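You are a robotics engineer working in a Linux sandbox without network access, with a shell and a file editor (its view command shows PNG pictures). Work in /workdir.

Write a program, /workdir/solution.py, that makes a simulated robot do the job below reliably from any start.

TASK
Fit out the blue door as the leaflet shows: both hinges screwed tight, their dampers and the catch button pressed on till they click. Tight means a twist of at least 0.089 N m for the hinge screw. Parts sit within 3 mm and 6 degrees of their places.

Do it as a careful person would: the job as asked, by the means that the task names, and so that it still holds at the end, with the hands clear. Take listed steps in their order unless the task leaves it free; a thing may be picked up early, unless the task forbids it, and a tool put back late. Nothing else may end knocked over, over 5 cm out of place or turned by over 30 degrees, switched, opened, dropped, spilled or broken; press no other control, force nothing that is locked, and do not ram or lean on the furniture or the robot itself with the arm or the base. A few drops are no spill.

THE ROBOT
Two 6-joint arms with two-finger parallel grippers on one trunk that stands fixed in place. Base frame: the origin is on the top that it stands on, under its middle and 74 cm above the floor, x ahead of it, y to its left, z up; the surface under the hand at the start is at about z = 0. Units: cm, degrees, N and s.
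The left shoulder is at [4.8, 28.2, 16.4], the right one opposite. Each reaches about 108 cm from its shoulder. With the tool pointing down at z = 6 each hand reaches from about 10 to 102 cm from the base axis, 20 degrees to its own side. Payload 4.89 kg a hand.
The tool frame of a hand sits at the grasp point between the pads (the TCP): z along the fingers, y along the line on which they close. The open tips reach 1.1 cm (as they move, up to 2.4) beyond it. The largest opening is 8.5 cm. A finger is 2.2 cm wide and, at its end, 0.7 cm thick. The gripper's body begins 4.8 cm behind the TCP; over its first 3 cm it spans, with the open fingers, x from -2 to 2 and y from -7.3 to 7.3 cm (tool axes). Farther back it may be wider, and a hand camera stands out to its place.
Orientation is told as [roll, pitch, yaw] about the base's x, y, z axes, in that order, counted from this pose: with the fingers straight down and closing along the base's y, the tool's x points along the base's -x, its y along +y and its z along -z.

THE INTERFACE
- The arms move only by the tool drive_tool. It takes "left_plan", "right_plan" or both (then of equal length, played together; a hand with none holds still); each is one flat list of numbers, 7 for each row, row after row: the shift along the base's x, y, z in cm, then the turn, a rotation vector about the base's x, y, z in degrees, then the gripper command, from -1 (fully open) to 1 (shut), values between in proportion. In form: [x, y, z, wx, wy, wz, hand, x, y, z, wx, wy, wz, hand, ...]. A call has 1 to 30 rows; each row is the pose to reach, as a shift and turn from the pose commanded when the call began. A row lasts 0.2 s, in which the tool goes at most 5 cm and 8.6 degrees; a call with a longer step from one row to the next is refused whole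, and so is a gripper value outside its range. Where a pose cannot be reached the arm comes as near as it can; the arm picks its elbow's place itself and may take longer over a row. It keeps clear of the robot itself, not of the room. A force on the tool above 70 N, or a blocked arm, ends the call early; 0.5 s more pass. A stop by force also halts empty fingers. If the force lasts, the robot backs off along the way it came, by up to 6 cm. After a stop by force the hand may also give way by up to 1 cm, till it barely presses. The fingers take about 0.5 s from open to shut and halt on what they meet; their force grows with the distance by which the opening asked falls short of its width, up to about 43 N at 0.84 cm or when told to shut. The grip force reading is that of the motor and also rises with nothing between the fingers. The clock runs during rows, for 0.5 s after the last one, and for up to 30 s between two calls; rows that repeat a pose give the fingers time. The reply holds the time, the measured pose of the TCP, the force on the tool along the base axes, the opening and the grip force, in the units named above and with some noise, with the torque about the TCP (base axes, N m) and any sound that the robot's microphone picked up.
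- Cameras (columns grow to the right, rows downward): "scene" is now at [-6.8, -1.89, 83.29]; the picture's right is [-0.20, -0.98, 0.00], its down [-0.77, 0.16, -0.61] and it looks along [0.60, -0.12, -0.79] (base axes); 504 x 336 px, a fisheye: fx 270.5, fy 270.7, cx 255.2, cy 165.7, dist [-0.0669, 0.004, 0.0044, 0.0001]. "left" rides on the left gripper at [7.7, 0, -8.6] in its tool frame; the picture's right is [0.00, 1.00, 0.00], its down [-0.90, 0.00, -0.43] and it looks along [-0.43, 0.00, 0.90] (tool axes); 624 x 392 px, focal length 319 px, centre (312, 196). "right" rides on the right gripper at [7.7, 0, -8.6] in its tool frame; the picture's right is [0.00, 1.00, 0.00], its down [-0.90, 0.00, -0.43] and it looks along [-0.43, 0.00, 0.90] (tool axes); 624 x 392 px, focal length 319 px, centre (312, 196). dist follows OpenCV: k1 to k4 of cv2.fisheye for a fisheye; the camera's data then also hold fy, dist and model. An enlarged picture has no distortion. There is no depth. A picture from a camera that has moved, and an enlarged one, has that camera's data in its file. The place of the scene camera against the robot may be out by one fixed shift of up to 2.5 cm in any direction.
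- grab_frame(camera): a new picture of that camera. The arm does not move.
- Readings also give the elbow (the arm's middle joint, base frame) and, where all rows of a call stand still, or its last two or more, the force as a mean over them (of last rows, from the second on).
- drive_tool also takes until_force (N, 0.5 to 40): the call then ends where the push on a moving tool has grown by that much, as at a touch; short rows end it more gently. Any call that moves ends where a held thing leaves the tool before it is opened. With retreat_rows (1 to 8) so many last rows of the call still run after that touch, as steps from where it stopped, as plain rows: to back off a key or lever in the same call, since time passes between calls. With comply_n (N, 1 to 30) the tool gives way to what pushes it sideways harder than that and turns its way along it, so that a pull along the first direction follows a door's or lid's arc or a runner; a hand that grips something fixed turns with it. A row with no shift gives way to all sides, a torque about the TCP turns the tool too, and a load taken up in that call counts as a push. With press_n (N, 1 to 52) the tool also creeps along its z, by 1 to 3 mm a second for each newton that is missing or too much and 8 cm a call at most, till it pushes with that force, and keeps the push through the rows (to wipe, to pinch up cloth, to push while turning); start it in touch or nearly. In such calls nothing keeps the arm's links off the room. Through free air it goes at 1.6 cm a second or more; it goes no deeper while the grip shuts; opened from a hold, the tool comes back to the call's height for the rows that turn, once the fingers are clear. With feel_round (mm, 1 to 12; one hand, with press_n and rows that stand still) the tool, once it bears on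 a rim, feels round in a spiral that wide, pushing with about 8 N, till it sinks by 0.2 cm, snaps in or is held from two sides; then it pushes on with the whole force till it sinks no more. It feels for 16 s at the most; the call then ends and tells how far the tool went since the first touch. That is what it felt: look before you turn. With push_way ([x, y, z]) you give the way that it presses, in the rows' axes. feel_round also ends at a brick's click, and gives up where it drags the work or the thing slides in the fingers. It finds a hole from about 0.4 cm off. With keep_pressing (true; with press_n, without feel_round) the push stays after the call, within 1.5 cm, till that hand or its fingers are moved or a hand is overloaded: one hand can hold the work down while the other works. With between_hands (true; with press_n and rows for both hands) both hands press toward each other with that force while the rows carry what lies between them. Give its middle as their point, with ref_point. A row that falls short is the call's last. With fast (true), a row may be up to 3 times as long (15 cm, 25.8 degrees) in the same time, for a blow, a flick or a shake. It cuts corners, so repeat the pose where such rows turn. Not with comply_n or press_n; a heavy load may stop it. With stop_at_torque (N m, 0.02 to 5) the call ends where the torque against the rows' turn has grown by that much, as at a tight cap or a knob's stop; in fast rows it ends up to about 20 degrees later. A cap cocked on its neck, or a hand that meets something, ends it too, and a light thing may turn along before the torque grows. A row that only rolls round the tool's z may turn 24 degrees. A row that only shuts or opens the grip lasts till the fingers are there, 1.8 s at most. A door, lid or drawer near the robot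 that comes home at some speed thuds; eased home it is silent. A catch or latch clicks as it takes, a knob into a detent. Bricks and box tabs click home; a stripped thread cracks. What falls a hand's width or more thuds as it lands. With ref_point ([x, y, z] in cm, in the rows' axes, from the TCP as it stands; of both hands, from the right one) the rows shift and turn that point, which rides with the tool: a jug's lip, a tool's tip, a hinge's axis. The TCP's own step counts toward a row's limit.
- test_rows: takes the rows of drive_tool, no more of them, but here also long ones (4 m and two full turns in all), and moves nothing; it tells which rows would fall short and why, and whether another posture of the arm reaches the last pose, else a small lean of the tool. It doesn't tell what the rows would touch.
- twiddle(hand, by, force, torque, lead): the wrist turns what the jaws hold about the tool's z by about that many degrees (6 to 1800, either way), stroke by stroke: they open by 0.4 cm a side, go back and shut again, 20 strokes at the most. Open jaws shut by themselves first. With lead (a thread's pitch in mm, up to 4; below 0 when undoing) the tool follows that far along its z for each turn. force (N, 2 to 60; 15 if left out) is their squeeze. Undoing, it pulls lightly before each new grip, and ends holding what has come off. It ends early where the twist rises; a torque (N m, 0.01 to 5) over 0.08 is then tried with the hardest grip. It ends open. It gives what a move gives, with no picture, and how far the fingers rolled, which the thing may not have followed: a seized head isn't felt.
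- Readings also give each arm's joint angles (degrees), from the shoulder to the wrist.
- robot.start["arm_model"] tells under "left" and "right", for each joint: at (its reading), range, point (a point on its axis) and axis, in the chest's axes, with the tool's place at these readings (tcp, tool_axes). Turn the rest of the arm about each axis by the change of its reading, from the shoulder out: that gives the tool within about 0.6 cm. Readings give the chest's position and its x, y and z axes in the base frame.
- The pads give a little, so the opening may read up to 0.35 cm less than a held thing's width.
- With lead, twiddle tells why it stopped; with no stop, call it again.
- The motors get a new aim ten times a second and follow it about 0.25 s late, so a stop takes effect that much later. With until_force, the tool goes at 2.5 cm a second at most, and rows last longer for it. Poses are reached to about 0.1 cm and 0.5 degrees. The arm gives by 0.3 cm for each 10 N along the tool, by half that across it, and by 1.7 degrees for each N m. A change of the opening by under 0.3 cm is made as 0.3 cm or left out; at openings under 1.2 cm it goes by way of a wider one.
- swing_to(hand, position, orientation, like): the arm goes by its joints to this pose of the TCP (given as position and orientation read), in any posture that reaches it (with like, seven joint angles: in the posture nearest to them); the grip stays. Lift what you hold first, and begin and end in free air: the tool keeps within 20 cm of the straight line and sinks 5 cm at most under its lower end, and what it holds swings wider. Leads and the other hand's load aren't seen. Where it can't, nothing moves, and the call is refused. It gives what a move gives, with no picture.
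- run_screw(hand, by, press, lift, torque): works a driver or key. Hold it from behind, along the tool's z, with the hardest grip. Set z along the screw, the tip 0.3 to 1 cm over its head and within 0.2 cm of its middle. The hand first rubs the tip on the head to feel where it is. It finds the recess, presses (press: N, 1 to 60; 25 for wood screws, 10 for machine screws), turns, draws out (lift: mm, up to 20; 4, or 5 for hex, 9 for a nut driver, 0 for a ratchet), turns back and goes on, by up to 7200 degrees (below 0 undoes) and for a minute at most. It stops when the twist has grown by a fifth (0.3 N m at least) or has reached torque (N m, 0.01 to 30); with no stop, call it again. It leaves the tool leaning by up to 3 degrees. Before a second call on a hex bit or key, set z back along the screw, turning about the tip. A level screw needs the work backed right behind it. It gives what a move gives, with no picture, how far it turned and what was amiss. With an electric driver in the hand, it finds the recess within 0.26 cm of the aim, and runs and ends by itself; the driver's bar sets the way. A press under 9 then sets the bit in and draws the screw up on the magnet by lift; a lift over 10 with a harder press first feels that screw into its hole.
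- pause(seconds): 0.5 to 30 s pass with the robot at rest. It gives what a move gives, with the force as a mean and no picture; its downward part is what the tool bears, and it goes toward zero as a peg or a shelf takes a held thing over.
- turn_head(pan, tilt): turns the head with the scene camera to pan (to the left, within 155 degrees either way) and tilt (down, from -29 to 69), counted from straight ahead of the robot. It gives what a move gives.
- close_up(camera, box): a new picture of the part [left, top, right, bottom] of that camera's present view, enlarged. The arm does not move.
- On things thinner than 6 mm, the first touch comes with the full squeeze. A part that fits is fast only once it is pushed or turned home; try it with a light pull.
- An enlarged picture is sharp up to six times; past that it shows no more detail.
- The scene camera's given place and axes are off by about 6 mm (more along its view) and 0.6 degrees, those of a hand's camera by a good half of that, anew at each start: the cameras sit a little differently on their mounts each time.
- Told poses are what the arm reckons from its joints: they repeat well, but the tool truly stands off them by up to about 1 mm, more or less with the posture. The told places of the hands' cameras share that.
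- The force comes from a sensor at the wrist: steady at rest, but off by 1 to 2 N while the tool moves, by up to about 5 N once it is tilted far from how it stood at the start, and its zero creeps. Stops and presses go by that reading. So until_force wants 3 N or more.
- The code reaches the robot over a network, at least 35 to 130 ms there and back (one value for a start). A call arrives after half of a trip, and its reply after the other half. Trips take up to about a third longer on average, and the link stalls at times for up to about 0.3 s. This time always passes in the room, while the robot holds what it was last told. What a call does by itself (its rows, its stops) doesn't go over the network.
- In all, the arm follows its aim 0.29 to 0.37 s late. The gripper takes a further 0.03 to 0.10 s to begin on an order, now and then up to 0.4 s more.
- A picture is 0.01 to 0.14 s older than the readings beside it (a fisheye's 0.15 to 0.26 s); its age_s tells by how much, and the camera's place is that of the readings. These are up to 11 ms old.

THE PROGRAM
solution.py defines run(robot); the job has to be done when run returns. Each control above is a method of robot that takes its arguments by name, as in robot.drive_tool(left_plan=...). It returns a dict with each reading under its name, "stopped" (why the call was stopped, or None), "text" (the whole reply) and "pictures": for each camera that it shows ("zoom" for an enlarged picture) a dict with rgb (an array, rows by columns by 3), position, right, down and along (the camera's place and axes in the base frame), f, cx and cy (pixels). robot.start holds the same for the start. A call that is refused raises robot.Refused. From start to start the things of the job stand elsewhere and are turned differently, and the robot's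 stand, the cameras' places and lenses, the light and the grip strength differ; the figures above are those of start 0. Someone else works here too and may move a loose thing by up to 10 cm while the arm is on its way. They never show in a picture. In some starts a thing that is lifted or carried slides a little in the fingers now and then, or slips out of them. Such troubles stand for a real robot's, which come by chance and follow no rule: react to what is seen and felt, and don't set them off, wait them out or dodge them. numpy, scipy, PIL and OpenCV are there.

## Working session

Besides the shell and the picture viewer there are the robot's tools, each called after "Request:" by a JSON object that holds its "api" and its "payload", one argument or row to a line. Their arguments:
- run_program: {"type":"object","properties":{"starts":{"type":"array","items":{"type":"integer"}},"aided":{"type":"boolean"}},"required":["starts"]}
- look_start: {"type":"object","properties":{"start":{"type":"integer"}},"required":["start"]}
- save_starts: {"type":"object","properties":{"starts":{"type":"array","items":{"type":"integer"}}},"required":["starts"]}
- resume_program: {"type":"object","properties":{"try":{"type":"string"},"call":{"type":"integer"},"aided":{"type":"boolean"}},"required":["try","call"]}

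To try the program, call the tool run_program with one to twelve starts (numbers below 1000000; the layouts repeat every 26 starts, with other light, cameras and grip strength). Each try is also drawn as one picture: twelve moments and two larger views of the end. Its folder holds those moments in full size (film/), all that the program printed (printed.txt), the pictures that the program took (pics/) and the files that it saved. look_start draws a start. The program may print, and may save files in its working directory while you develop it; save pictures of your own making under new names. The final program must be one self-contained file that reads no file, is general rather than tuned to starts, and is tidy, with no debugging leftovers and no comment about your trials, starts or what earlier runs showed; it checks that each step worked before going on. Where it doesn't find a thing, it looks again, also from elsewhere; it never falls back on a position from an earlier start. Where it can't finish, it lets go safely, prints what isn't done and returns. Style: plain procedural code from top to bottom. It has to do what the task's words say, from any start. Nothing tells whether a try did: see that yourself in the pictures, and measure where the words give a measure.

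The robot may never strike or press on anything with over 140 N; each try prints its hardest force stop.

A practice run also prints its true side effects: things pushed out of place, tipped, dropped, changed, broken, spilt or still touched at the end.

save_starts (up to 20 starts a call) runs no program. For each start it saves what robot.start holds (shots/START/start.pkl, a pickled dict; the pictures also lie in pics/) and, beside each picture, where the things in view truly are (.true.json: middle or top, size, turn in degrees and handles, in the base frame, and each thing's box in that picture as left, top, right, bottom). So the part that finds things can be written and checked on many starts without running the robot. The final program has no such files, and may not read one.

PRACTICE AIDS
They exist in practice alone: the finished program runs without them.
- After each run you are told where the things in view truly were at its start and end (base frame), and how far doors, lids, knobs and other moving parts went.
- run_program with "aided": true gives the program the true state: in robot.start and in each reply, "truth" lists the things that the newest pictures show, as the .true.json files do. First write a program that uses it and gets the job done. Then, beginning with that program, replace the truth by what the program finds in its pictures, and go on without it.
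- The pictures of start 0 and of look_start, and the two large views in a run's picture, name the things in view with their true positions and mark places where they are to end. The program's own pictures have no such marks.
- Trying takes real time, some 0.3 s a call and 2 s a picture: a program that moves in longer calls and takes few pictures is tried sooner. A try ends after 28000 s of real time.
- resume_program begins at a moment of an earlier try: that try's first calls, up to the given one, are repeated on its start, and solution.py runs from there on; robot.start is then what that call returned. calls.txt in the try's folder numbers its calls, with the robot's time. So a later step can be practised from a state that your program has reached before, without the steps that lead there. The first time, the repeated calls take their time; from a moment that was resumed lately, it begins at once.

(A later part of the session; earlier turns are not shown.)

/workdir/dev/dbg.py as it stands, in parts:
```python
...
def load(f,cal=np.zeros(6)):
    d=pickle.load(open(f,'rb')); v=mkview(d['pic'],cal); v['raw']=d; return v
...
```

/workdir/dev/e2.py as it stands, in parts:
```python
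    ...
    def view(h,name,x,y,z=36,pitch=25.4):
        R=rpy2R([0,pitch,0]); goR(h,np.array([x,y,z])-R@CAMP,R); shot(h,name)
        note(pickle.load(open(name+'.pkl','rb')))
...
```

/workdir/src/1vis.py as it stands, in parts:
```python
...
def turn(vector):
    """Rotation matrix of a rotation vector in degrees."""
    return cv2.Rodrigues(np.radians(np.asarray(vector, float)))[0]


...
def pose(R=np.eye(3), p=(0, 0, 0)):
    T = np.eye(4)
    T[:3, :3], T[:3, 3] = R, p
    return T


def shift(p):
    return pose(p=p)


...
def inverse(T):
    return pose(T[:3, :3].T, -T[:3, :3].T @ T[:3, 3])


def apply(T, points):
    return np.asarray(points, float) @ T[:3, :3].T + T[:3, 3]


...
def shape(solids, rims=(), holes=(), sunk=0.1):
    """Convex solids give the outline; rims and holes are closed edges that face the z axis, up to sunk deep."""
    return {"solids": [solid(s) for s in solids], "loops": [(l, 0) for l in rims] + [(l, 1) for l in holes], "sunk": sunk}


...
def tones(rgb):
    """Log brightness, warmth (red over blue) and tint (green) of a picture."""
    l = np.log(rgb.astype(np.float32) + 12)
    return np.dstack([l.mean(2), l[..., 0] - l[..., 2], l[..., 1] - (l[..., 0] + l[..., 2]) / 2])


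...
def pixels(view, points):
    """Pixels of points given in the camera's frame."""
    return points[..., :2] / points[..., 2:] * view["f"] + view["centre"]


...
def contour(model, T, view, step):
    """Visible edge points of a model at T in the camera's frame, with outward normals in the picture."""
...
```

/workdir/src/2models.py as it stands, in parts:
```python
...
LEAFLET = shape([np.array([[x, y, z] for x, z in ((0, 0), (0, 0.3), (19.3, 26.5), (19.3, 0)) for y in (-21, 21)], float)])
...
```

```bash
cd /workdir; cat src/4look.py; cat dev/hooks.py dev/truthall.py dev/c1.py dev/dbg.py dev/show.py dev/mont.py
```

```text
# ---------------------------------------------------------------- looking

MOUNT = pose(np.array([[0, 1, 0], [-0.9027, 0, -0.4303], [-0.4303, 0, 0.9027]]).T, [7.67, 0, -8.62])


def snap(hand, point, radius):
    """An enlarged picture from a hand's camera that shows radius cm around a point."""
    lens, camera = state["robot"].start["pictures"][hand], tool(hand) @ state["mount"][hand]
    size = np.array(lens["rgb"].shape[1::-1])
    seen = apply(inverse(camera), point)
    half = size / size[1] * np.clip(lens["f"] * radius / seen[2], size[1] / 12, size[1] / 2)
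    middle = np.clip(seen[:2] / seen[2] * lens["f"] + [lens["cx"], lens["cy"]], half, size - half)
    picture = call("close_up", camera=hand, box=[int(round(b)) for b in (*(middle - half), *(middle + half))])["pictures"]["zoom"]
    view = {"hand": hand, "tool": tool(hand), "opening": float(reading(hand, "width")), "camera": camera, "f": picture["f"],
            "centre": np.array([picture["cx"], picture["cy"]]) - 0.5, "tones": tones(picture["rgb"]), "slopes": {}}
    record(view, picture["rgb"])  # DEV
    return view


def slant(azimuth, tilt):
    """The line of sight of a camera that stands toward azimuth, so many degrees off the vertical."""
    return turn(azimuth * Z) @ turn(tilt * Y) @ -Z


def look(hand, point, radius, ray, distance, yaw=None):
    """A picture of a point along a ray, past the fingers; None if the hand cannot get there."""
    yaw = lean_and_twist(state["aim"][hand][:3, :3])[1] if yaw is None else yaw
    for twist in yaw + np.array([0, 45, -45, 90, -90, 135, -135, 180]):
        R = facing(twist, 11.4 - np.degrees(np.arctan2(ray @ turn(twist * Z) @ X, -ray[2])))
        if travel(hand, pose(R, point - distance * ray - R @ state["mount"][hand][:3, 3]), 0.3):
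            return snap(hand, point, radius)
    return None


def look_round(hand, point, radius, count=3, first=90):
    """Pictures of a point from several sides, avoiding those from which a fixed thing hides it."""
    distance = max(20, 4.2 * radius)
    walls = [placed(s, t["pose"]) for t in state["things"] if t["kind"] in ("door", "driver", "leaflet") for s in t["shape"]["solids"]]
    views = []
    for side in first + np.arange(count) * 360 / count:
        for aside, tilt in ((0, 26), (30, 26), (-30, 26), (0, 16), (55, 26), (-55, 26), (0, 6)):
            ray = slant(side + aside, tilt)
            if any(hidden(s["planes"], point - distance * ray, point[None], 0.05)[0] for s in walls):
                continue
            view = look(hand, point, radius, ray, distance)
            if view:
                views.append(view)
                break
    return views


def overview(aside=0.0, yaw=0.0):
    """Pictures of the whole table from high above."""
    views = []
    for hand, side in SIDE.items():
        for x, y in ((25, 42), (40, 42), (55, 42), (55, 14), (40, 14), (25, 14)):
            views.append(look(hand, np.array([x + aside, (y + aside) * side, 0]), 15, -Z, 46, yaw))
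    return [v for v in views if v]


def calibrate(hand, door, is_first):
    """Learn how a camera sits on its hand from pictures of the door's holes, and bring both hands to one frame."""
    side, views = SIDE[hand], []
    near, far = CUPS[::side]
    for spot, yaw, azimuth, tilt, distance in ((near, 0, 0, 0, 20), (near, -85, 95, 16, 17), (near, -140, 40, 18, 17), (far, -85, 60, 5, 20),
                                               (far, 0, 180, 30, 18), (far, 85, 265, 25, 18), (near, 85, 200, 20, 17), (BUTTON_HOLE, 0, 0, 12, 20)):
        views.append(look(hand, apply(door["pose"], spot), 2.8, slant(azimuth * side, tilt), distance, yaw * side))
    views.append(look(hand, door["pose"][:3, 3], 20, -Z, 40, 0))
    views = [v for v in views if v]

    def place(x, view):
        return inverse(view["tool"] @ MOUNT @ nudge(x[6:])) @ door["pose"] @ nudge(x[:6])

    x, share = align([(DOOR, v, place) for v in views], [0.5, 0.5, 0.03, 0.01, 0.01, 1.5] + [0.5] * 6,
                     [1, 0.7, 0.5, 0.3, 0.2, 0.12, 0.08, 0.06], 0.06)
    print("cal", hand, len(views), x, share)  # DEV
    seen = door["pose"] @ nudge(x[:6])
    if is_first:
        door["pose"] = pose(seen[:3, :3], [*seen[:2, 3], DOOR_TOP])
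    state["mount"][hand] = MOUNT @ nudge(x[6:])
    state["offset"][hand] = door["pose"][:3, 3] - seen[:3, 3]
    state["aim"][hand] = shift(state["offset"][hand]) @ state["aim"][hand]


def wake(robot):
    """Set up the state and lift both hands above everything on the table."""
    state.update(robot=robot, reply=robot.start, things=[], clicks=0, aim={}, resting={})
    for name, value in (("opening", WIDEST), ("mount", MOUNT), ("offset", np.zeros(3)), ("load", None)):
        state[name] = dict.fromkeys(SIDE, value)
    for hand in SIDE:
        state["aim"][hand] = tool(hand)
        state["resting"][hand] = np.vstack(arm_lines(hand, solve_joints(hand, rest_pose(hand), reading(hand, "joint angles"))))
        move(hand, raised(tool(hand), HIGH + 2), 1.0)

import pickle, time
np.set_printoptions(suppress=True, linewidth=200, precision=3)
def record(view, rgb):
    n = state["shots"] = state.get("shots", 0) + 1
    view["n"] = n
    d = {k: v for k, v in view.items() if k in ("hand", "tool", "opening", "camera", "f", "centre")}
    d["tag"] = state.get("tag", "")
    d["jpg"] = cv2.imencode(".png", rgb[..., ::-1])[1]
    pickle.dump(d, open("v%03d_%s.pkl" % (n, d["tag"]), "wb"))
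def tag(t): state["tag"] = t

TRUTH=[[{'name': 'top-box door', 'centre': [36.0, 0.0, 0.9], 'yaw': -90.0, 'tilt': 0}, {'name': 'concealed hinge', 'centre': [38.5, 40.8, 1.7], 'yaw': -39.0, 'tilt': 27}, {'name': 'concealed hinge', 'centre': [31.6, 23.2, 1.9], 'yaw': -20.0, 'tilt': 18}, {'name': 'hinge screw', 'centre': [43.1, -17.2, 0.4], 'yaw': 114.0, 'tilt': 78}, {'name': 'hinge screw', 'centre': [53.5, -16.6, 0.4], 'yaw': 103.0, 'tilt': 78}, {'name': 'hinge screw', 'centre': [48.1, -40.2, 1.2], 'yaw': -12.0, 'tilt': 79}, {'name': 'soft-close damper', 'centre': [50.0, 33.4, 1.4], 'yaw': 24.0, 'tilt': 26}, {'name': 'soft-close damper', 'centre': [43.4, 26.8, 1.9], 'yaw': 38.0, 'tilt': 0}, {'name': 'catch button', 'centre': [40.3, -26.1, 1.9], 'yaw': 87.0, 'tilt': 0}, {'name': 'hinge leaflet', 'centre': [63.6, 40.4, 13.3], 'yaw': -89.0, 'tilt': 0}, {'name': 'screw parts board', 'centre': [36.4, -33.7, 1.0], 'yaw': -79.0, 'tilt': 0}, {'name': 'hinge parts board', 'centre': [36.0, 29.5, 1.1], 'yaw': -90.0, 'tilt': 0}, {'name': 'stubby screwdriver', 'centre': [30.8, -36.3, 2.6], 'yaw': -79.0, 'tilt': 0}, {'name': 'hinge screw', 'centre': [38.1, -17.0, 0.4], 'yaw': 42.0, 'tilt': 78}], [{'name': 'top-box door', 'centre': [36.5, -6.8, 0.9], 'yaw': -90.0, 'tilt': 0}, {'name': 'concealed hinge', 'centre': [21.4, 30.2, 1.7], 'yaw': 41.0, 'tilt': 27}, {'name': 'concealed hinge', 'centre': [28.0, 17.0, 1.9], 'yaw': 78.0, 'tilt': 18}, {'name': 'hinge screw', 'centre': [43.7, -24.2, 1.2], 'yaw': 156.0, 'tilt': 79}, {'name': 'hinge screw', 'centre': [45.0, -32.8, 1.8], 'yaw': -90.0, 'tilt': 0}, {'name': 'hinge screw', 'centre': [52.8, -19.7, 0.3], 'yaw': -6.0, 'tilt': 79}, {'name': 'hinge screw', 'centre': [42.7, -40.3, 1.2], 'yaw': -105.0, 'tilt': 79}, {'name': 'soft-close damper', 'centre':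 [40.8, 24.3, 1.9], 'yaw': -73.0, 'tilt': 0}, {'name': 'soft-close damper', 'centre': [39.5, 16.9, 1.9], 'yaw': 111.0, 'tilt': 0}, {'name': 'catch button', 'centre': [42.2, -30.4, 1.9], 'yaw': -177.0, 'tilt': 0}, {'name': 'hinge leaflet', 'centre': [62.7, 30.4, 13.3], 'yaw': -89.0, 'tilt': 0}, {'name': 'screw parts board', 'centre': [36.0, -34.5, 1.0], 'yaw': -90.0, 'tilt': 0}, {'name': 'stubby screwdriver', 'centre': [30.0, -36.0, 2.6], 'yaw': -90.0, 'tilt': 0}, {'name': 'hinge parts board', 'centre': [33.9, 25.4, 1.1], 'yaw': -93.0, 'tilt': 0}], [{'name': 'top-box door', 'centre': [31.9, -4.2, 0.9], 'yaw': -92.0, 'tilt': 0}, {'name': 'concealed hinge', 'centre': [25.8, 30.7, 2.2], 'yaw': -102.0, 'tilt': 7}, {'name': 'concealed hinge', 'centre': [31.4, 20.1, 2.4], 'yaw': -89.0, 'tilt': 0}, {'name': 'hinge screw', 'centre': [60.6, -29.3, 0.3], 'yaw': -57.0, 'tilt': 79}, {'name': 'soft-close damper', 'centre': [51.0, 20.0, 1.2], 'yaw': 148.0, 'tilt': 90}, {'name': 'soft-close damper', 'centre': [39.9, 15.5, 1.9], 'yaw': 124.0, 'tilt': 0}, {'name': 'hinge leaflet', 'centre': [63.0, 36.0, 13.3], 'yaw': -90.0, 'tilt': 0}, {'name': 'hinge parts board', 'centre': [36.1, 25.0, 1.1], 'yaw': -89.0, 'tilt': 0}, {'name': 'screw parts board', 'centre': [32.3, -38.9, 1.0], 'yaw': -109.0, 'tilt': 0}, {'name': 'stubby screwdriver', 'centre': [26.1, -38.4, 2.6], 'yaw': -109.0, 'tilt': 0}, {'name': 'hinge screw', 'centre': [32.7, -22.7, 0.3], 'yaw': -144.0, 'tilt': 79}, {'name': 'hinge screw', 'centre': [39.4, -22.5, 0.4], 'yaw': -167.0, 'tilt': 78}, {'name': 'hinge screw', 'centre': [30.9, -43.5, 1.3], 'yaw': -68.0, 'tilt': 78}, {'name': 'catch button', 'centre': [45.2, -31.0, 1.0], 'yaw': 172.0, 'tilt': 0}], [{'name': 'top-box door', 'centre': [31.0, 0.0, 0.9], 'yaw': -90.0, 'tilt': 0},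 {'name': 'concealed hinge', 'centre': [38.2, 43.4, 1.2], 'yaw': 46.0, 'tilt': 24}, {'name': 'concealed hinge', 'centre': [25.5, 21.9, 2.2], 'yaw': 74.0, 'tilt': 7}, {'name': 'hinge screw', 'centre': [43.5, -37.0, 1.2], 'yaw': -17.0, 'tilt': 79}, {'name': 'soft-close damper', 'centre': [34.6, 30.2, 1.9], 'yaw': -142.0, 'tilt': 0}, {'name': 'soft-close damper', 'centre': [36.0, 17.4, 1.4], 'yaw': 90.0, 'tilt': 26}, {'name': 'hinge leaflet', 'centre': [56.1, 38.5, 13.3], 'yaw': -91.0, 'tilt': 0}, {'name': 'screw parts board', 'centre': [31.0, -29.5, 1.0], 'yaw': -90.0, 'tilt': 0}, {'name': 'stubby screwdriver', 'centre': [25.0, -31.0, 2.6], 'yaw': -90.0, 'tilt': 0}, {'name': 'hinge parts board', 'centre': [31.0, 29.5, 1.1], 'yaw': -90.0, 'tilt': 0}, {'name': 'hinge screw', 'centre': [25.6, -22.0, 1.2], 'yaw': 54.0, 'tilt': 79}, {'name': 'hinge screw', 'centre': [27.5, -17.5, 0.3], 'yaw': -161.0, 'tilt': 79}, {'name': 'hinge screw', 'centre': [33.8, -33.7, 1.2], 'yaw': -112.0, 'tilt': 79}, {'name': 'catch button', 'centre': [32.3, -22.1, 1.9], 'yaw': -78.0, 'tilt': 0}], [{'name': 'top-box door', 'centre': [28.6, -0.1, 0.9], 'yaw': -91.0, 'tilt': 0}, {'name': 'concealed hinge', 'centre': [26.6, 41.8, 1.2], 'yaw': 84.0, 'tilt': 28}, {'name': 'concealed hinge', 'centre': [24.1, 21.8, 2.1], 'yaw': -72.0, 'tilt': 12}, {'name': 'soft-close damper', 'centre': [39.8, 30.2, 1.9], 'yaw': 50.0, 'tilt': 0}, {'name': 'soft-close damper', 'centre': [35.1, 23.6, 1.9], 'yaw': -13.0, 'tilt': 0}, {'name': 'hinge leaflet', 'centre': [57.9, 41.4, 13.3], 'yaw': -90.0, 'tilt': 0}, {'name': 'hinge parts board', 'centre': [31.5, 29.1, 1.1], 'yaw': -90.0, 'tilt': 0}, {'name': 'hinge screw', 'centre': [40.8, -20.7, 1.2], 'yaw': -15.0, 'tilt': 79}, {'name': 'hinge screw', 'centre': [36.2, -22.7, 1.2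], 'yaw': 117.0, 'tilt': 79}, {'name': 'hinge screw', 'centre': [43.8, -20.2, 1.2], 'yaw': -13.0, 'tilt': 79}, {'name': 'hinge screw', 'centre': [42.4, -41.7, 0.3], 'yaw': 146.0, 'tilt': 79}, {'name': 'catch button', 'centre': [33.1, -19.1, 1.9], 'yaw': -126.0, 'tilt': 0}, {'name': 'screw parts board', 'centre': [31.0, -29.5, 1.0], 'yaw': -90.0, 'tilt': 0}, {'name': 'stubby screwdriver', 'centre': [25.0, -31.0, 2.6], 'yaw': -90.0, 'tilt': 0}], [{'name': 'top-box door', 'centre': [36.0, 5.0, 0.9], 'yaw': -90.0, 'tilt': 0}, {'name': 'concealed hinge', 'centre': [28.4, 45.8, 1.7], 'yaw': -70.0, 'tilt': 27}, {'name': 'concealed hinge', 'centre': [31.2, 27.5, 1.9], 'yaw': -35.0, 'tilt': 18}, {'name': 'hinge screw', 'centre': [52.9, -22.6, 0.3], 'yaw': 12.0, 'tilt': 79}, {'name': 'soft-close damper', 'centre': [43.5, 35.7, 1.9], 'yaw': 123.0, 'tilt': 0}, {'name': 'soft-close damper', 'centre': [45.3, 25.4, 1.9], 'yaw': 17.0, 'tilt': 0}, {'name': 'hinge leaflet', 'centre': [61.7, 44.2, 13.3], 'yaw': -88.0, 'tilt': 0}, {'name': 'screw parts board', 'centre': [36.0, -24.5, 1.0], 'yaw': -90.0, 'tilt': 0}, {'name': 'hinge parts board', 'centre': [36.0, 34.5, 1.1], 'yaw': -90.0, 'tilt': 0}, {'name': 'stubby screwdriver', 'centre': [30.0, -26.0, 2.6], 'yaw': -90.0, 'tilt': 0}, {'name': 'hinge screw', 'centre': [30.3, -17.1, 1.2], 'yaw': -44.0, 'tilt': 79}, {'name': 'hinge screw', 'centre': [29.1, -11.5, 0.4], 'yaw': 48.0, 'tilt': 78}, {'name': 'hinge screw', 'centre': [40.1, -33.7, 1.2], 'yaw': 14.0, 'tilt': 79}, {'name': 'catch button', 'centre': [39.5, -23.2, 1.9], 'yaw': 154.0, 'tilt': 0}], [{'name': 'top-box door', 'centre': [36.0, -5.0, 0.9], 'yaw': -90.0, 'tilt': 0}, {'name': 'concealed hinge', 'centre': [19.4, 29.6, 1.2], 'yaw': 120.0, 'tilt': 22}, {'name': 'concealed hinge',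 'centre': [30.3, 15.9, 1.9], 'yaw': 101.0, 'tilt': 18}, {'name': 'soft-close damper', 'centre': [49.1, 28.2, 1.9], 'yaw': 85.0, 'tilt': 0}, {'name': 'soft-close damper', 'centre': [39.5, 17.2, 1.9], 'yaw': 76.0, 'tilt': 0}, {'name': 'hinge leaflet', 'centre': [63.0, 36.0, 13.3], 'yaw': -90.0, 'tilt': 0}, {'name': 'screw parts board', 'centre': [36.6, -35.6, 1.0], 'yaw': -93.0, 'tilt': 0}, {'name': 'stubby screwdriver', 'centre': [30.5, -36.8, 2.6], 'yaw': -93.0, 'tilt': 0}, {'name': 'hinge parts board', 'centre': [36.0, 24.5, 1.1], 'yaw': -90.0, 'tilt': 0}, {'name': 'hinge screw', 'centre': [28.8, -23.4, 0.9], 'yaw': 69.0, 'tilt': 180}, {'name': 'hinge screw', 'centre': [36.2, -33.0, 1.2], 'yaw': 95.0, 'tilt': 79}, {'name': 'hinge screw', 'centre': [42.2, -35.9, 1.2], 'yaw': 0.0, 'tilt': 79}, {'name': 'hinge screw', 'centre': [41.9, -44.6, 1.2], 'yaw': -47.0, 'tilt': 79}, {'name': 'catch button', 'centre': [43.6, -23.6, 1.0], 'yaw': -177.0, 'tilt': 90}], [{'name': 'top-box door', 'centre': [31.0, 0.0, 0.9], 'yaw': -90.0, 'tilt': 0}, {'name': 'concealed hinge', 'centre': [26.5, 36.1, 2.1], 'yaw': 100.0, 'tilt': 12}, {'name': 'concealed hinge', 'centre': [25.2, 26.3, 2.4], 'yaw': -93.0, 'tilt': 0}, {'name': 'soft-close damper', 'centre': [42.7, 32.7, 1.9], 'yaw': 160.0, 'tilt': 0}, {'name': 'soft-close damper', 'centre': [29.1, 19.4, 1.4], 'yaw': -93.0, 'tilt': 26}, {'name': 'hinge leaflet', 'centre': [55.8, 41.5, 13.3], 'yaw': -90.0, 'tilt': 0}, {'name': 'screw parts board', 'centre': [31.0, -29.5, 1.0], 'yaw': -90.0, 'tilt': 0}, {'name': 'hinge parts board', 'centre': [30.2, 30.8, 1.1], 'yaw': -93.0, 'tilt': 0}, {'name': 'stubby screwdriver', 'centre': [25.0, -31.0, 2.6], 'yaw': -90.0, 'tilt': 0}, {'name': 'hinge screw', 'centre': [30.2, -27.2, 1.2], 'yaw': -153.0, 'tilt':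 79}, {'name': 'hinge screw', 'centre': [37.0, -18.1, 0.3], 'yaw': -111.0, 'tilt': 79}, {'name': 'hinge screw', 'centre': [32.7, -31.6, 1.2], 'yaw': -66.0, 'tilt': 79}, {'name': 'hinge screw', 'centre': [32.3, -34.3, 1.2], 'yaw': 30.0, 'tilt': 79}, {'name': 'catch button', 'centre': [28.5, -17.8, 1.0], 'yaw': -55.0, 'tilt': 0}], [{'name': 'top-box door', 'centre': [36.0, 0.0, 0.9], 'yaw': -90.0, 'tilt': 0}, {'name': 'concealed hinge', 'centre': [19.4, 35.2, 1.2], 'yaw': 112.0, 'tilt': 22}, {'name': 'concealed hinge', 'centre': [30.5, 22.0, 1.9], 'yaw': 126.0, 'tilt': < truncated 10368 characters >t': 79}, {'name': 'catch button', 'centre': [28.1, -24.9, 1.9], 'yaw': -147.0, 'tilt': 0}], [{'name': 'top-box door', 'centre': [33.0, 5.7, 0.9], 'yaw': -91.0, 'tilt': 0}, {'name': 'concealed hinge', 'centre': [38.1, 47.0, 1.2], 'yaw': -91.0, 'tilt': 24}, {'name': 'concealed hinge', 'centre': [31.3, 33.5, 1.9], 'yaw': -94.0, 'tilt': 18}, {'name': 'hinge screw', 'centre': [50.0, -18.5, 0.3], 'yaw': -36.0, 'tilt': 79}, {'name': 'soft-close damper', 'centre': [48.5, 25.7, 1.9], 'yaw': -165.0, 'tilt': 0}, {'name': 'soft-close damper', 'centre': [39.2, 23.7, 1.4], 'yaw': 98.0, 'tilt': 26}, {'name': 'hinge leaflet', 'centre': [62.1, 48.7, 13.3], 'yaw': -89.0, 'tilt': 0}, {'name': 'screw parts board', 'centre': [35.6, -26.0, 1.0], 'yaw': -90.0, 'tilt': 0}, {'name': 'hinge parts board', 'centre': [36.0, 34.5, 1.1], 'yaw': -90.0, 'tilt': 0}, {'name': 'stubby screwdriver', 'centre': [29.6, -27.5, 2.6], 'yaw': -90.0, 'tilt': 0}, {'name': 'hinge screw', 'centre': [31.4, -13.7, 0.3], 'yaw': -67.0, 'tilt': 79}, {'name': 'hinge screw', 'centre': [38.2, -16.1, 1.2], 'yaw': -126.0, 'tilt': 79}, {'name': 'hinge screw', 'centre': [37.4, -36.2, 1.2], 'yaw': -136.0, 'tilt': 79}, {'name': 'catch button',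 'centre': [41.6, -22.7, 1.9], 'yaw': 165.0, 'tilt': 0}], [{'name': 'top-box door', 'centre': [27.9, -4.5, 0.9], 'yaw': -94.0, 'tilt': 0}, {'name': 'concealed hinge', 'centre': [21.1, 35.1, 1.8], 'yaw': 102.0, 'tilt': 21}, {'name': 'concealed hinge', 'centre': [21.3, 18.5, 2.1], 'yaw': 1.0, 'tilt': 9}, {'name': 'hinge screw', 'centre': [47.5, -25.0, 0.3], 'yaw': -105.0, 'tilt': 79}, {'name': 'soft-close damper', 'centre': [43.8, 22.5, 1.9], 'yaw': -25.0, 'tilt': 0}, {'name': 'soft-close damper', 'centre': [35.0, 17.3, 1.9], 'yaw': 114.0, 'tilt': 0}, {'name': 'hinge leaflet', 'centre': [57.4, 30.8, 13.3], 'yaw': -89.0, 'tilt': 0}, {'name': 'screw parts board', 'centre': [31.0, -34.5, 1.0], 'yaw': -90.0, 'tilt': 0}, {'name': 'hinge parts board', 'centre': [31.0, 24.5, 1.1], 'yaw': -90.0, 'tilt': 0}, {'name': 'stubby screwdriver', 'centre': [25.0, -36.0, 2.6], 'yaw': -90.0, 'tilt': 0}, {'name': 'hinge screw', 'centre': [34.3, -22.6, 0.4], 'yaw': 13.0, 'tilt': 78}, {'name': 'hinge screw', 'centre': [30.7, -22.9, 0.4], 'yaw': -116.0, 'tilt': 79}, {'name': 'hinge screw', 'centre': [35.7, -44.9, 1.2], 'yaw': -134.0, 'tilt': 79}, {'name': 'catch button', 'centre': [32.4, -33.0, 1.9], 'yaw': 145.0, 'tilt': 0}], [{'name': 'top-box door', 'centre': [31.0, 0.0, 0.9], 'yaw': -90.0, 'tilt': 0}, {'name': 'concealed hinge', 'centre': [30.8, 40.4, 1.2], 'yaw': -143.0, 'tilt': 9}, {'name': 'concealed hinge', 'centre': [23.1, 23.2, 2.4], 'yaw': -15.0, 'tilt': 1}, {'name': 'hinge screw', 'centre': [57.2, -25.1, 0.4], 'yaw': 17.0, 'tilt': 78}, {'name': 'soft-close damper', 'centre': [50.4, 14.1, 1.0], 'yaw': 163.0, 'tilt': 0}, {'name': 'soft-close damper', 'centre': [32.6, 26.3, 1.9], 'yaw': -178.0, 'tilt': 0}, {'name': 'hinge leaflet', 'centre': [58.8, 40.8, 13.3], 'yaw': -90.0, 'tilt': 0},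 {'name': 'screw parts board', 'centre': [31.0, -29.5, 1.0], 'yaw': -90.0, 'tilt': 0}, {'name': 'hinge parts board', 'centre': [31.0, 29.5, 1.1], 'yaw': -90.0, 'tilt': 0}, {'name': 'stubby screwdriver', 'centre': [25.0, -31.0, 2.6], 'yaw': -90.0, 'tilt': 0}, {'name': 'hinge screw', 'centre': [33.5, -16.9, 0.3], 'yaw': 159.0, 'tilt': 79}, {'name': 'hinge screw', 'centre': [23.6, -17.4, 0.3], 'yaw': -128.0, 'tilt': 79}, {'name': 'hinge screw', 'centre': [34.4, -37.5, 1.2], 'yaw': -30.0, 'tilt': 79}, {'name': 'catch button', 'centre': [22.8, -21.0, 1.9], 'yaw': 44.0, 'tilt': 0}], [{'name': 'top-box door', 'centre': [34.3, -4.4, 0.9], 'yaw': -90.0, 'tilt': 0}, {'name': 'concealed hinge', 'centre': [23.5, 29.3, 1.6], 'yaw': -83.0, 'tilt': 2}, {'name': 'concealed hinge', 'centre': [31.7, 16.9, 2.2], 'yaw': 72.0, 'tilt': 7}, {'name': 'hinge screw', 'centre': [45.3, -22.1, 0.9], 'yaw': 77.0, 'tilt': 180}, {'name': 'soft-close damper', 'centre': [41.9, 25.2, 1.9], 'yaw': 21.0, 'tilt': 0}, {'name': 'soft-close damper', 'centre': [43.1, 19.7, 1.9], 'yaw': -90.0, 'tilt': 0}, {'name': 'hinge leaflet', 'centre': [62.4, 37.7, 13.3], 'yaw': -88.0, 'tilt': 0}, {'name': 'hinge parts board', 'centre': [36.0, 24.5, 1.1], 'yaw': -90.0, 'tilt': 0}, {'name': 'screw parts board', 'centre': [36.0, -34.5, 1.0], 'yaw': -90.0, 'tilt': 0}, {'name': 'stubby screwdriver', 'centre': [30.0, -36.0, 2.6], 'yaw': -90.0, 'tilt': 0}, {'name': 'hinge screw', 'centre': [40.4, -23.0, 0.3], 'yaw': 33.0, 'tilt': 79}, {'name': 'hinge screw', 'centre': [39.9, -35.3, 1.2], 'yaw': 98.0, 'tilt': 79}, {'name': 'hinge screw', 'centre': [43.7, -46.7, 0.3], 'yaw': 143.0, 'tilt': 79}, {'name': 'catch button', 'centre': [35.7, -27.1, 1.9], 'yaw': 155.0, 'tilt': 0}], [{'name': 'top-box door', 'centre': [36.0, 0.0, 0.9], 'yaw':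 -90.0, 'tilt': 0}, {'name': 'concealed hinge', 'centre': [24.7, 42.0, 1.7], 'yaw': 61.0, 'tilt': 27}, {'name': 'concealed hinge', 'centre': [30.8, 26.1, 2.2], 'yaw': 80.0, 'tilt': 7}, {'name': 'hinge screw', 'centre': [41.2, -17.1, 0.4], 'yaw': 46.0, 'tilt': 78}, {'name': 'hinge screw', 'centre': [52.7, -29.3, 0.3], 'yaw': -95.0, 'tilt': 79}, {'name': 'hinge screw', 'centre': [43.1, -42.1, 0.9], 'yaw': -81.0, 'tilt': 180}, {'name': 'soft-close damper', 'centre': [54.1, 13.4, 1.0], 'yaw': 21.0, 'tilt': 0}, {'name': 'soft-close damper', 'centre': [32.1, 18.7, 1.4], 'yaw': -76.0, 'tilt': 26}, {'name': 'hinge leaflet', 'centre': [60.5, 42.5, 13.3], 'yaw': -93.0, 'tilt': 0}, {'name': 'screw parts board', 'centre': [36.4, -30.3, 1.0], 'yaw': -87.0, 'tilt': 0}, {'name': 'stubby screwdriver', 'centre': [30.5, -32.1, 2.6], 'yaw': -87.0, 'tilt': 0}, {'name': 'hinge parts board', 'centre': [32.8, 30.3, 1.1], 'yaw': -93.0, 'tilt': 0}, {'name': 'hinge screw', 'centre': [31.9, -22.2, 1.2], 'yaw': -144.0, 'tilt': 79}, {'name': 'catch button', 'centre': [34.9, -28.4, 1.9], 'yaw': -86.0, 'tilt': 0}], [{'name': 'top-box door', 'centre': [36.0, -5.0, 0.9], 'yaw': -90.0, 'tilt': 0}, {'name': 'concealed hinge', 'centre': [38.9, 38.3, 1.3], 'yaw': 3.0, 'tilt': 22}, {'name': 'concealed hinge', 'centre': [25.3, 15.4, 1.7], 'yaw': 90.0, 'tilt': 25}, {'name': 'hinge screw', 'centre': [57.1, -24.0, 0.4], 'yaw': -44.0, 'tilt': 78}, {'name': 'soft-close damper', 'centre': [48.0, 24.2, 1.9], 'yaw': 130.0, 'tilt': 0}, {'name': 'soft-close damper', 'centre': [40.0, 16.7, 1.9], 'yaw': 93.0, 'tilt': 0}, {'name': 'hinge leaflet', 'centre': [62.5, 36.2, 13.3], 'yaw': -88.0, 'tilt': 0}, {'name': 'screw parts board', 'centre': [36.0, -34.5, 1.0], 'yaw': -90.0, 'tilt': 0}, {'name': 'hinge parts board', 'centre':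 [36.0, 24.5, 1.1], 'yaw': -90.0, 'tilt': 0}, {'name': 'stubby screwdriver', 'centre': [30.0, -36.0, 2.6], 'yaw': -90.0, 'tilt': 0}, {'name': 'hinge screw', 'centre': [36.9, -24.1, 1.2], 'yaw': -153.0, 'tilt': 79}, {'name': 'hinge screw', 'centre': [34.5, -30.3, 1.2], 'yaw': 60.0, 'tilt': 79}, {'name': 'hinge screw', 'centre': [36.2, -37.6, 1.2], 'yaw': -117.0, 'tilt': 79}, {'name': 'catch button', 'centre': [30.3, -24.1, 1.9], 'yaw': -5.0, 'tilt': 0}], [{'name': 'top-box door', 'centre': [31.7, -11.0, 0.9], 'yaw': -90.0, 'tilt': 0}, {'name': 'concealed hinge', 'centre': [34.0, 23.9, 1.9], 'yaw': -143.0, 'tilt': 18}, {'name': 'concealed hinge', 'centre': [32.0, 13.4, 2.4], 'yaw': -82.0, 'tilt': 0}, {'name': 'hinge screw', 'centre': [41.3, -33.8, 1.2], 'yaw': 31.0, 'tilt': 79}, {'name': 'hinge screw', 'centre': [50.5, -41.0, 0.4], 'yaw': 79.0, 'tilt': 78}, {'name': 'hinge screw', 'centre': [41.4, -46.1, 1.2], 'yaw': 23.0, 'tilt': 79}, {'name': 'soft-close damper', 'centre': [49.2, 24.1, 1.4], 'yaw': -148.0, 'tilt': 26}, {'name': 'soft-close damper', 'centre': [45.2, 10.0, 1.9], 'yaw': -147.0, 'tilt': 0}, {'name': 'screw parts board', 'centre': [35.2, -40.0, 1.0], 'yaw': -88.0, 'tilt': 0}, {'name': 'stubby screwdriver', 'centre': [29.3, -41.7, 2.6], 'yaw': -88.0, 'tilt': 0}, {'name': 'hinge leaflet', 'centre': [62.7, 28.0, 13.3], 'yaw': -90.0, 'tilt': 0}, {'name': 'hinge parts board', 'centre': [36.0, 18.9, 1.1], 'yaw': -82.0, 'tilt': 0}, {'name': 'hinge screw', 'centre': [34.7, -28.0, 0.3], 'yaw': 88.0, 'tilt': 79}, {'name': 'catch button', 'centre': [35.6, -38.5, 1.9], 'yaw': -85.0, 'tilt': 0}], [{'name': 'top-box door', 'centre': [36.1, 3.5, 0.9], 'yaw': -90.0, 'tilt': 0}, {'name': 'concealed hinge', 'centre': [28.2, 32.9, 2.2], 'yaw': 75.0, 'tilt': 8}, {'name': 'hinge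 screw', 'centre': [46.0, -19.4, 1.2], 'yaw': 24.0, 'tilt': 79}, {'name': 'hinge screw', 'centre': [55.0, -15.8, 0.3], 'yaw': -150.0, 'tilt': 79}, {'name': 'soft-close damper', 'centre': [41.8, 38.6, 1.9], 'yaw': -99.0, 'tilt': 0}, {'name': 'soft-close damper', 'centre': [41.3, 32.6, 1.9], 'yaw': -165.0, 'tilt': 0}, {'name': 'catch button', 'centre': [31.2, -19.0, 1.9], 'yaw': 98.0, 'tilt': 0}, {'name': 'hinge leaflet', 'centre': [62.5, 44.1, 13.3], 'yaw': -88.0, 'tilt': 0}, {'name': 'hinge parts board', 'centre': [34.0, 35.0, 1.1], 'yaw': -99.0, 'tilt': 0}, {'name': 'screw parts board', 'centre': [35.1, -25.8, 1.0], 'yaw': -97.0, 'tilt': 0}, {'name': 'stubby screwdriver', 'centre': [28.9, -26.5, 2.6], 'yaw': -97.0, 'tilt': 0}, {'name': 'concealed hinge', 'centre': [24.2, 44.0, 2.2], 'yaw': -121.0, 'tilt': 8}, {'name': 'hinge screw', 'centre': [37.3, -17.2, 1.2], 'yaw': 20.0, 'tilt': 79}, {'name': 'hinge screw', 'centre': [34.8, -27.5, 1.2], 'yaw': -163.0, 'tilt': 79}], [{'name': 'top-box door', 'centre': [28.0, -0.8, 0.9], 'yaw': -89.0, 'tilt': 0}, {'name': 'concealed hinge', 'centre': [32.5, 26.1, 1.9], 'yaw': 80.0, 'tilt': 18}, {'name': 'soft-close damper', 'centre': [43.6, 29.2, 1.9], 'yaw': 37.0, 'tilt': 0}, {'name': 'soft-close damper', 'centre': [39.9, 18.3, 1.9], 'yaw': -15.0, 'tilt': 0}, {'name': 'hinge leaflet', 'centre': [58.3, 38.3, 13.3], 'yaw': -89.0, 'tilt': 0}, {'name': 'hinge parts board', 'centre': [30.5, 29.8, 1.1], 'yaw': -92.0, 'tilt': 0}, {'name': 'screw parts board', 'centre': [31.0, -29.5, 1.0], 'yaw': -90.0, 'tilt': 0}, {'name': 'concealed hinge', 'centre': [23.9, 43.2, 1.2], 'yaw': -64.0, 'tilt': 28}, {'name': 'hinge screw', 'centre': [30.3, -22.1, 1.2], 'yaw': -129.0, 'tilt': 79}, {'name': 'hinge screw', 'centre': [38.0, -18.0, 0.3], 'yaw': 90.0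, 'tilt': 79}, {'name': 'hinge screw', 'centre': [33.5, -30.9, 1.2], 'yaw': 89.0, 'tilt': 79}, {'name': 'hinge screw', 'centre': [30.5, -32.2, 1.2], 'yaw': -18.0, 'tilt': 79}, {'name': 'catch button', 'centre': [30.4, -27.2, 1.9], 'yaw': 167.0, 'tilt': 0}, {'name': 'stubby screwdriver', 'centre': [25.0, -31.0, 2.6], 'yaw': -90.0, 'tilt': 0}]]

def run(robot):
    wake(robot); tag('over')
    seen={}
    views=overview(); print(len(views),state['reply']['clock'])
    ALL=TRUTH[np.argmin([np.linalg.norm(np.array([t['centre'] for t in a if 'door' in t['name']][0])-[t['centre'] for t in robot.start['truth'] if 'door' in t['name']][0])+min(np.linalg.norm(np.array([t['centre'] for t in a if 'leaflet' in t['name']][0])-t['centre']) for t in robot.start['truth'] if 'leaflet' in t['name']) for a in TRUTH])]
    for t in ALL:
        T=pose(turn((t['yaw']+90)*Z),[*t['centre'][:2],0]); n=t['name']
        if 'door' in n: door=add_thing('door',shift([0.3,-.3,1.8])@T)
        if 'leaflet' in n: add_thing('leaflet',T@shift([-9.65,0,0]))
        if 'board' in n: add_thing(n.split()[0]+' board',T)
        if 'driver' in n: add_thing('driver',shift([0,0,.9])@T)
    rng=np.random.default_rng(0)
    for i,h in enumerate(('right','left')):
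        tag('cal'+h); calibrate(h,door,i==0)
    print(state['reply']['clock'],state['offset'])
    parts=[t for t in ALL if t['name'].split()[-1] in ('hinge','screw','damper','button')]
    for t in parts: add_thing(None,shift(t['centre']),shape=shape([block((-2,2),(-2,2),(0,2.2 if 'concealed' in t['name'] else 1))]))
    for i,t in sorted(enumerate(parts),key=lambda t:-t[1]['centre'][1]):
        k=t['name'].split()[-1]; tag('%s%d'%(k,i))
        P=np.array(t['centre'])+rng.normal(0,.2,3)
        vs=look_round('left' if P[1]>door['pose'][1,3] else 'right',P,{'hinge':6,'screw':1.8,'damper':3,'button':2.2}[k])
        if len(vs)<3: print('few views',t,len(vs))
    pickle.dump({'mount':state['mount'],'offset':state['offset'],'door':door['pose'],'truth':ALL,'parts':parts},open('info.pkl','wb'))
    print(state['reply']['clock'],time.process_time())
import pickle, numpy as np, cv2
from vis import *
np.set_printoptions(suppress=True,linewidth=200,precision=3)
def mkview(p,cal=np.zeros(6)):
    A=np.stack([p['right'],p['down'],p['along']],1); U,_,V=np.linalg.svd(A)
    told=pose(U@V,p['position'])
    return dict(told=told,camera=told@nudge(cal),f=p['f'],centre=np.array([p['cx'],p['cy']]),rgb=p['rgb'],tones=tones(p['rgb']),slopes={})
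def load(f,cal=np.zeros(6)):
    d=pickle.load(open(f,'rb')); v=mkview(d['pic'],cal); v['raw']=d; return v
def draw(view,model,T,im=None,col=(0,255,0),step=0.06,up=1,gain=1.0):
    if im is None: im=cv2.resize(np.clip(view['rgb'][...,::-1]*float(gain),0,255).astype(np.uint8),None,fx=up,fy=up,interpolation=cv2.INTER_CUBIC)
    pts,n,d=contour(model,T,view,step)
    for u in pixels(view,apply(T,pts)):
        u=(u+0.5)*up-0.5
        x,y=int(round(u[0])),int(round(u[1]))
        im[y:y+1+(up>1),x:x+1+(up>1)]=col
    return im
def tile(ims,cols,out,sc=1.0):
    h=max(i.shape[0] for i in ims); w=max(i.shape[1] for i in ims)
    ims=[np.pad(i,((0,h-i.shape[0]),(0,w-i.shape[1]),(0,0))) for i in ims]
    while len(ims)%cols: ims.append(ims[0]*0)
    m=np.vstack([np.hstack(ims[i:i+cols]) for i in range(0,len(ims),cols)])
    if sc!=1: m=cv2.resize(m,None,fx=sc,fy=sc,interpolation=cv2.INTER_AREA)
    cv2.imwrite(out,m)
def loadv(f):
    d=pickle.load(open(f,'rb')); d['rgb']=cv2.imdecode(d['jpg'],1)[...,::-1].copy(); d['tones']=tones(d['rgb']); d['slopes']={}; d['file']=f; return d
import glob
def loadall(pat): return [loadv(f) for f in sorted(glob.glob(pat))]
import sys,os
from dbg import *
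out=sys.argv[1]; cols=int(sys.argv[2]); fs=sys.argv[3:]
ims=[]
for f in fs:
    v=loadv(f); im=np.clip(v['rgb'][...,::-1]*float(os.environ.get('GAIN',1.3)),0,255).astype(np.uint8)
    if not os.environ.get('NOFLIP'): im=np.ascontiguousarray(im[::-1,::-1])
    cv2.putText(im,os.path.basename(f)[:-4],(4,14),0,0.45,(0,255,255),1); ims.append(im)
tile(ims,cols,out,float(os.environ.get('SC',1)))
import sys,cv2,numpy as np
# usage: mont.py out cols files...  (flips pictures so that +x is up unless NOFLIP)
import os
out=sys.argv[1]; cols=int(sys.argv[2]); fs=sys.argv[3:]
sc=float(os.environ.get('SC',1))
a=[]
for f in fs:
    x=cv2.imread(f if f.endswith('.png') or f.endswith('.jpg') else f+'.png')
    if x is None: print('missing',f); continue
    if not os.environ.get('NOFLIP'): x=x[::-1,::-1]
    x=cv2.resize(np.ascontiguousarray(x),(int(624*sc),int(392*sc)),interpolation=cv2.INTER_AREA)
    cv2.putText(x,os.path.basename(f),(4,14),0,0.45,(0,255,255),1)
    a.append(x)
while len(a)%cols: a.append(a[0]*0)
cv2.imwrite(out,np.vstack([np.hstack(a[i:i+cols]) for i in range(0,len(a),cols)]))
```

```bash
cd /workdir; ls shots | head; python3 -c "
import json,glob
for f in sorted(glob.glob('shots/*/pics/*scene*.true.json'))[:3]:
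    for t in json.load(open(f)):
        if isinstance(t,dict) and ('leaflet' in t['name'] or 'board' in t['name'] or 'driver' in t['name']): print(t)
"; ls runs/037_start54 | head -80 | tr '\n' ' '; cat runs/037_start54/printed.txt; grep -n "stop\|Stop" runs/037_start54/calls.txt | head
```

```text
0
1
10
11
12
13
14
15
16
17
calls.txt film film.png info.pkl pics printed.txt solution.py v001_over.pkl v002_over.pkl v003_over.pkl v004_over.pkl v005_over.pkl v006_over.pkl v007_over.pkl v008_over.pkl v009_over.pkl v010_over.pkl v011_over.pkl v012_over.pkl v013_calright.pkl v014_calright.pkl v015_calright.pkl v016_calright.pkl v017_calright.pkl v018_calright.pkl v019_calright.pkl v020_calright.pkl v021_calright.pkl v022_calleft.pkl v023_calleft.pkl v024_calleft.pkl v025_calleft.pkl v026_calleft.pkl v027_calleft.pkl v028_calleft.pkl v029_calleft.pkl v030_calleft.pkl v031_hinge0.pkl v032_hinge0.pkl v033_hinge0.pkl v034_hinge1.pkl v035_hinge1.pkl v036_hinge1.pkl v037_damper3.pkl v038_damper3.pkl v039_damper3.pkl v040_damper4.pkl v041_damper4.pkl v042_damper4.pkl v043_screw6.pkl v044_screw6.pkl v045_screw6.pkl v046_screw5.pkl v047_screw5.pkl v048_screw5.pkl v049_screw2.pkl v050_screw2.pkl v051_screw2.pkl v052_button8.pkl v053_button8.pkl v054_button8.pkl v055_screw7.pkl v056_screw7.pkl v057_screw7.pkl 12 38.1
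cal right 9 [-0.289  0.245 -0.015 -0.013 -0.013 -0.505  0.08  -0.205 -0.085 -0.246  0.24   0.352] 0.6266837952279166
cal left 9 [-0.002 -0.006  0.017  0.02  -0.009 -0.029  0.583 -0.237  0.037  0.488  0.021  0.121] 0.5472912498406952
104.0 {'left': array([ 0.003,  0.006, -0.017]), 'right': array([0.   , 0.   , 0.015])}
192.4 3.955726699
```

```bash
cd /workdir/dev; SC=0.6 OMP_NUM_THREADS=1 python3 show.py /tmp/o.png 4 ../runs/037_start54/v0*_over.pkl
```

```text
(no output)
```

View /tmp/o.png

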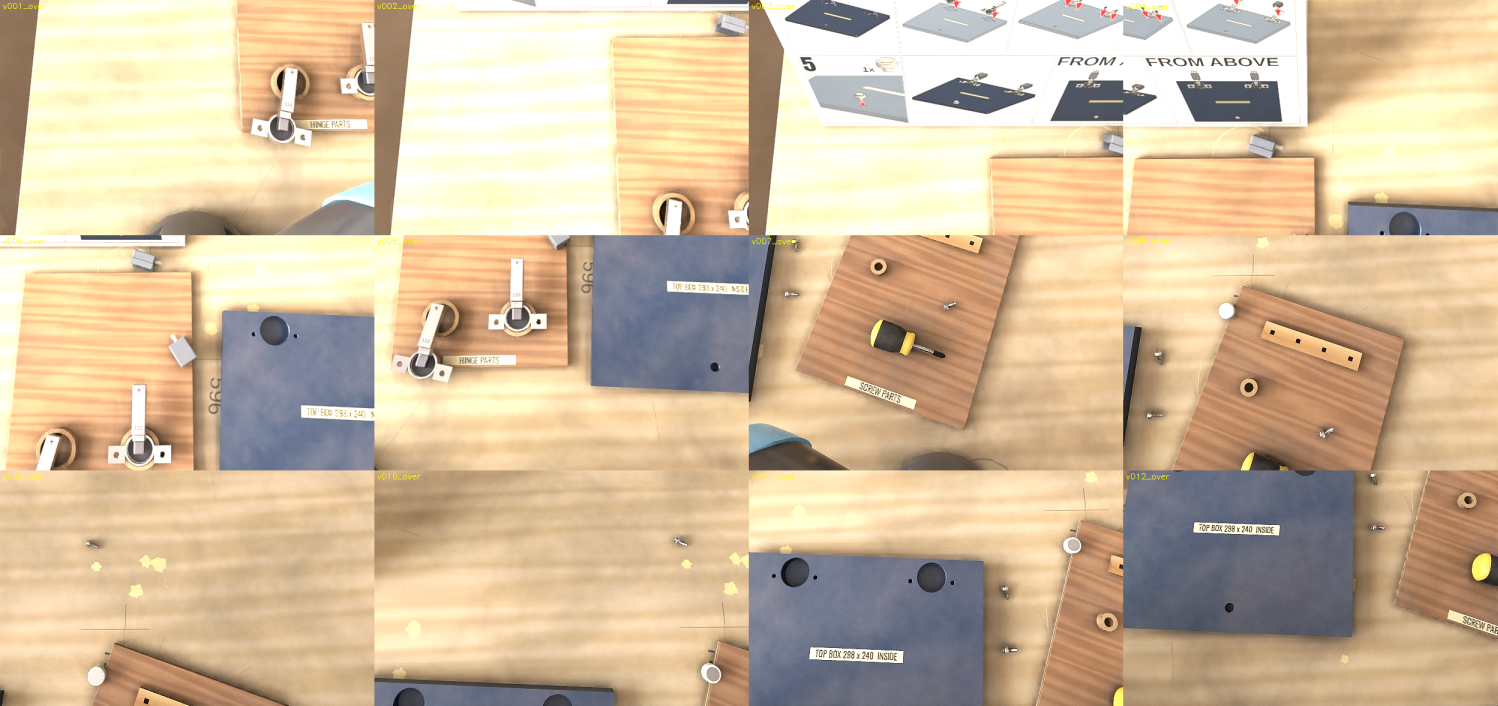

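```bash
cd /workdir; ls shots/0 shots/0/pics; python3 -c "
import json,glob
f=sorted(glob.glob('shots/0/*/*true.json')+glob.glob('shots/0/*true.json'))
print(f)
d=json.load(open(f[-1]))
print(type(d))
for t in (d if isinstance(d,list) else d.get('things',d)):
    if 'leaflet' in str(t) or 'board' in str(t) or 'driver' in str(t): print(t)
"; sed -n 1,3p runs/037_start54/calls.txt | cut -c1-200; grep -c . runs/037_start54/calls.txt
```

```text
shots/0:
pics
start.pkl

shots/0/pics:
000_left.json
000_left.png
000_left.true.json
000_right.json
000_right.png
000_right.true.json
000_scene.json
000_scene.png
000_scene.true.json
['shots/0/pics/000_left.true.json', 'shots/0/pics/000_right.true.json', 'shots/0/pics/000_scene.true.json']
<class 'dict'>
{'name': 'hinge leaflet', 'centre': [63.6, 40.4, 13.3], 'size': [42.0, 19.3, 26.5], 'yaw': -89.0, 'tilt': 0, 'foot_top_z': [0.0, 26.5], 'box': [58, 102, 171, 203]}
{'name': 'screw parts board', 'centre': [36.4, -33.7, 1.0], 'size': [22.0, 27.0, 2.0], 'yaw': -79.0, 'tilt': 0, 'foot_top_z': [0.0, 2.0], 'box': [274, 159, 362, 241]}
{'name': 'hinge parts board', 'centre': [36.0, 29.5, 1.1], 'size': [22.0, 27.0, 2.1], 'yaw': -90.0, 'tilt': 0, 'foot_top_z': [0.0, 2.1], 'box': [110, 189, 177, 274]}
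{'name': 'stubby screwdriver', 'centre': [30.8, -36.3, 2.6], 'size': [9.5, 3.6, 3.3], 'yaw': -79.0, 'tilt': 0, 'foot_top_z': [0.9, 4.2], 'handles': [[30.3, -33.8, 2.5]], 'box': [318, 200, 342, 214]}
1 2.5 s drive_tool
2 4.9 s drive_tool
3 7.1 s drive_tool
124
```

```bash
cd /workdir/dev; cat > lib.py <<'E'
# offline: load final-style modules
import pickle, glob, os, sys, time
import numpy as np, cv2
np.set_printoptions(suppress=True,linewidth=200,precision=3)
for _f in sorted(glob.glob('/workdir/src/[1-8]*.py')): exec(compile(open(_f).read(),_f,'exec'))
def record(view,rgb): pass
def loadv(f,info=None):
    d=pickle.load(open(f,'rb')); d['rgb']=cv2.imdecode(d['jpg'],1)[...,::-1].copy(); d['tones']=tones(d['rgb']); d['slopes']={}; d['file']=f
    if info and '_over' in f:
        d['tool']=shift(info['offset'][d['hand']])@d['tool']; d['camera']=d['tool']@info['mount'][d['hand']]
    return d
def loadall(pat,info=None): return [loadv(f,info) for f in sorted(glob.glob(pat))]
def loadinfo(r): return pickle.load(open(r+'/info.pkl','rb'))
def bgr(view,gain=1.0,up=1): return cv2.resize(np.clip(view['rgb'][...,::-1]*float(gain),0,255).astype(np.uint8),None,fx=up,fy=up,interpolation=cv2.INTER_CUBIC)
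def draw(view,model,W,im=None,col=(0,255,0),step=0.06,up=1,gain=1.0):
    if im is None: im=bgr(view,gain,up)
    T=inverse(view['camera'])@W
    pts,n,d=contour(model,T,view,step)
    for u in pixels(view,apply(T,pts)):
        u=(u+0.5)*up-0.5
        x,y=int(round(u[0])),int(round(u[1]))
        im[y:y+1+(up>1),x:x+1+(up>1)]=col
    return im
def tile(ims,cols,out,sc=1.0,flip=True):
    if flip: ims=[i[::-1,::-1] for i in ims]
    h=max(i.shape[0] for i in ims); w=max(i.shape[1] for i in ims)
    ims=[np.pad(i,((0,h-i.shape[0]),(0,w-i.shape[1]),(0,0))) for i in ims]
    while len(ims)%cols: ims.append(ims[0]*0)
    m=np.vstack([np.hstack(ims[i:i+cols]) for i in range(0,len(ims),cols)])
    if sc!=1: m=cv2.resize(m,None,fx=sc,fy=sc,interpolation=cv2.INTER_AREA)
    cv2.imwrite(out,m)
RUNS=sorted(glob.glob('/workdir/runs/036_*')+glob.glob('/workdir/runs/037_*')+glob.glob('/workdir/runs/038_*')+glob.glob('/workdir/runs/039_*'),key=lambda r:int(r.split('start')[1])%26)
def layout(r): return int(r.split('start')[1])%26
def truthpose(t): return pose(turn((t['yaw']+90)*Z),[*t['centre'][:2],0])
E
cat > t.py <<'E'
from lib import *
r='/workdir/runs/037_start54'; info=loadinfo(r); vs=loadall(r+'/v*_over.pkl',info)
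L=[t for t in info['truth'] if 'leaflet' in t['name']][0]
W=truthpose(L)@shift([-9.65,0,0])
ims=[]
for v in vs[2:4]:
    im=draw(v,LEAFLET,W,step=.2)
    for run,col in ((13.5,(0,0,255)),(11,(255,0,0))):
        draw(v,shape([np.array([[x, y, z] for x, z in ((0, 0), (0, 0.3), (run, 26.5), (19.3, 0)) for y in (-21, 21)], float)]),W,im,col,step=.2)
    ims.append(im)
tile(ims,2,'/tmp/o.png')
E
OMP_NUM_THREADS=1 python3 t.py
```

```text
(no output)
```

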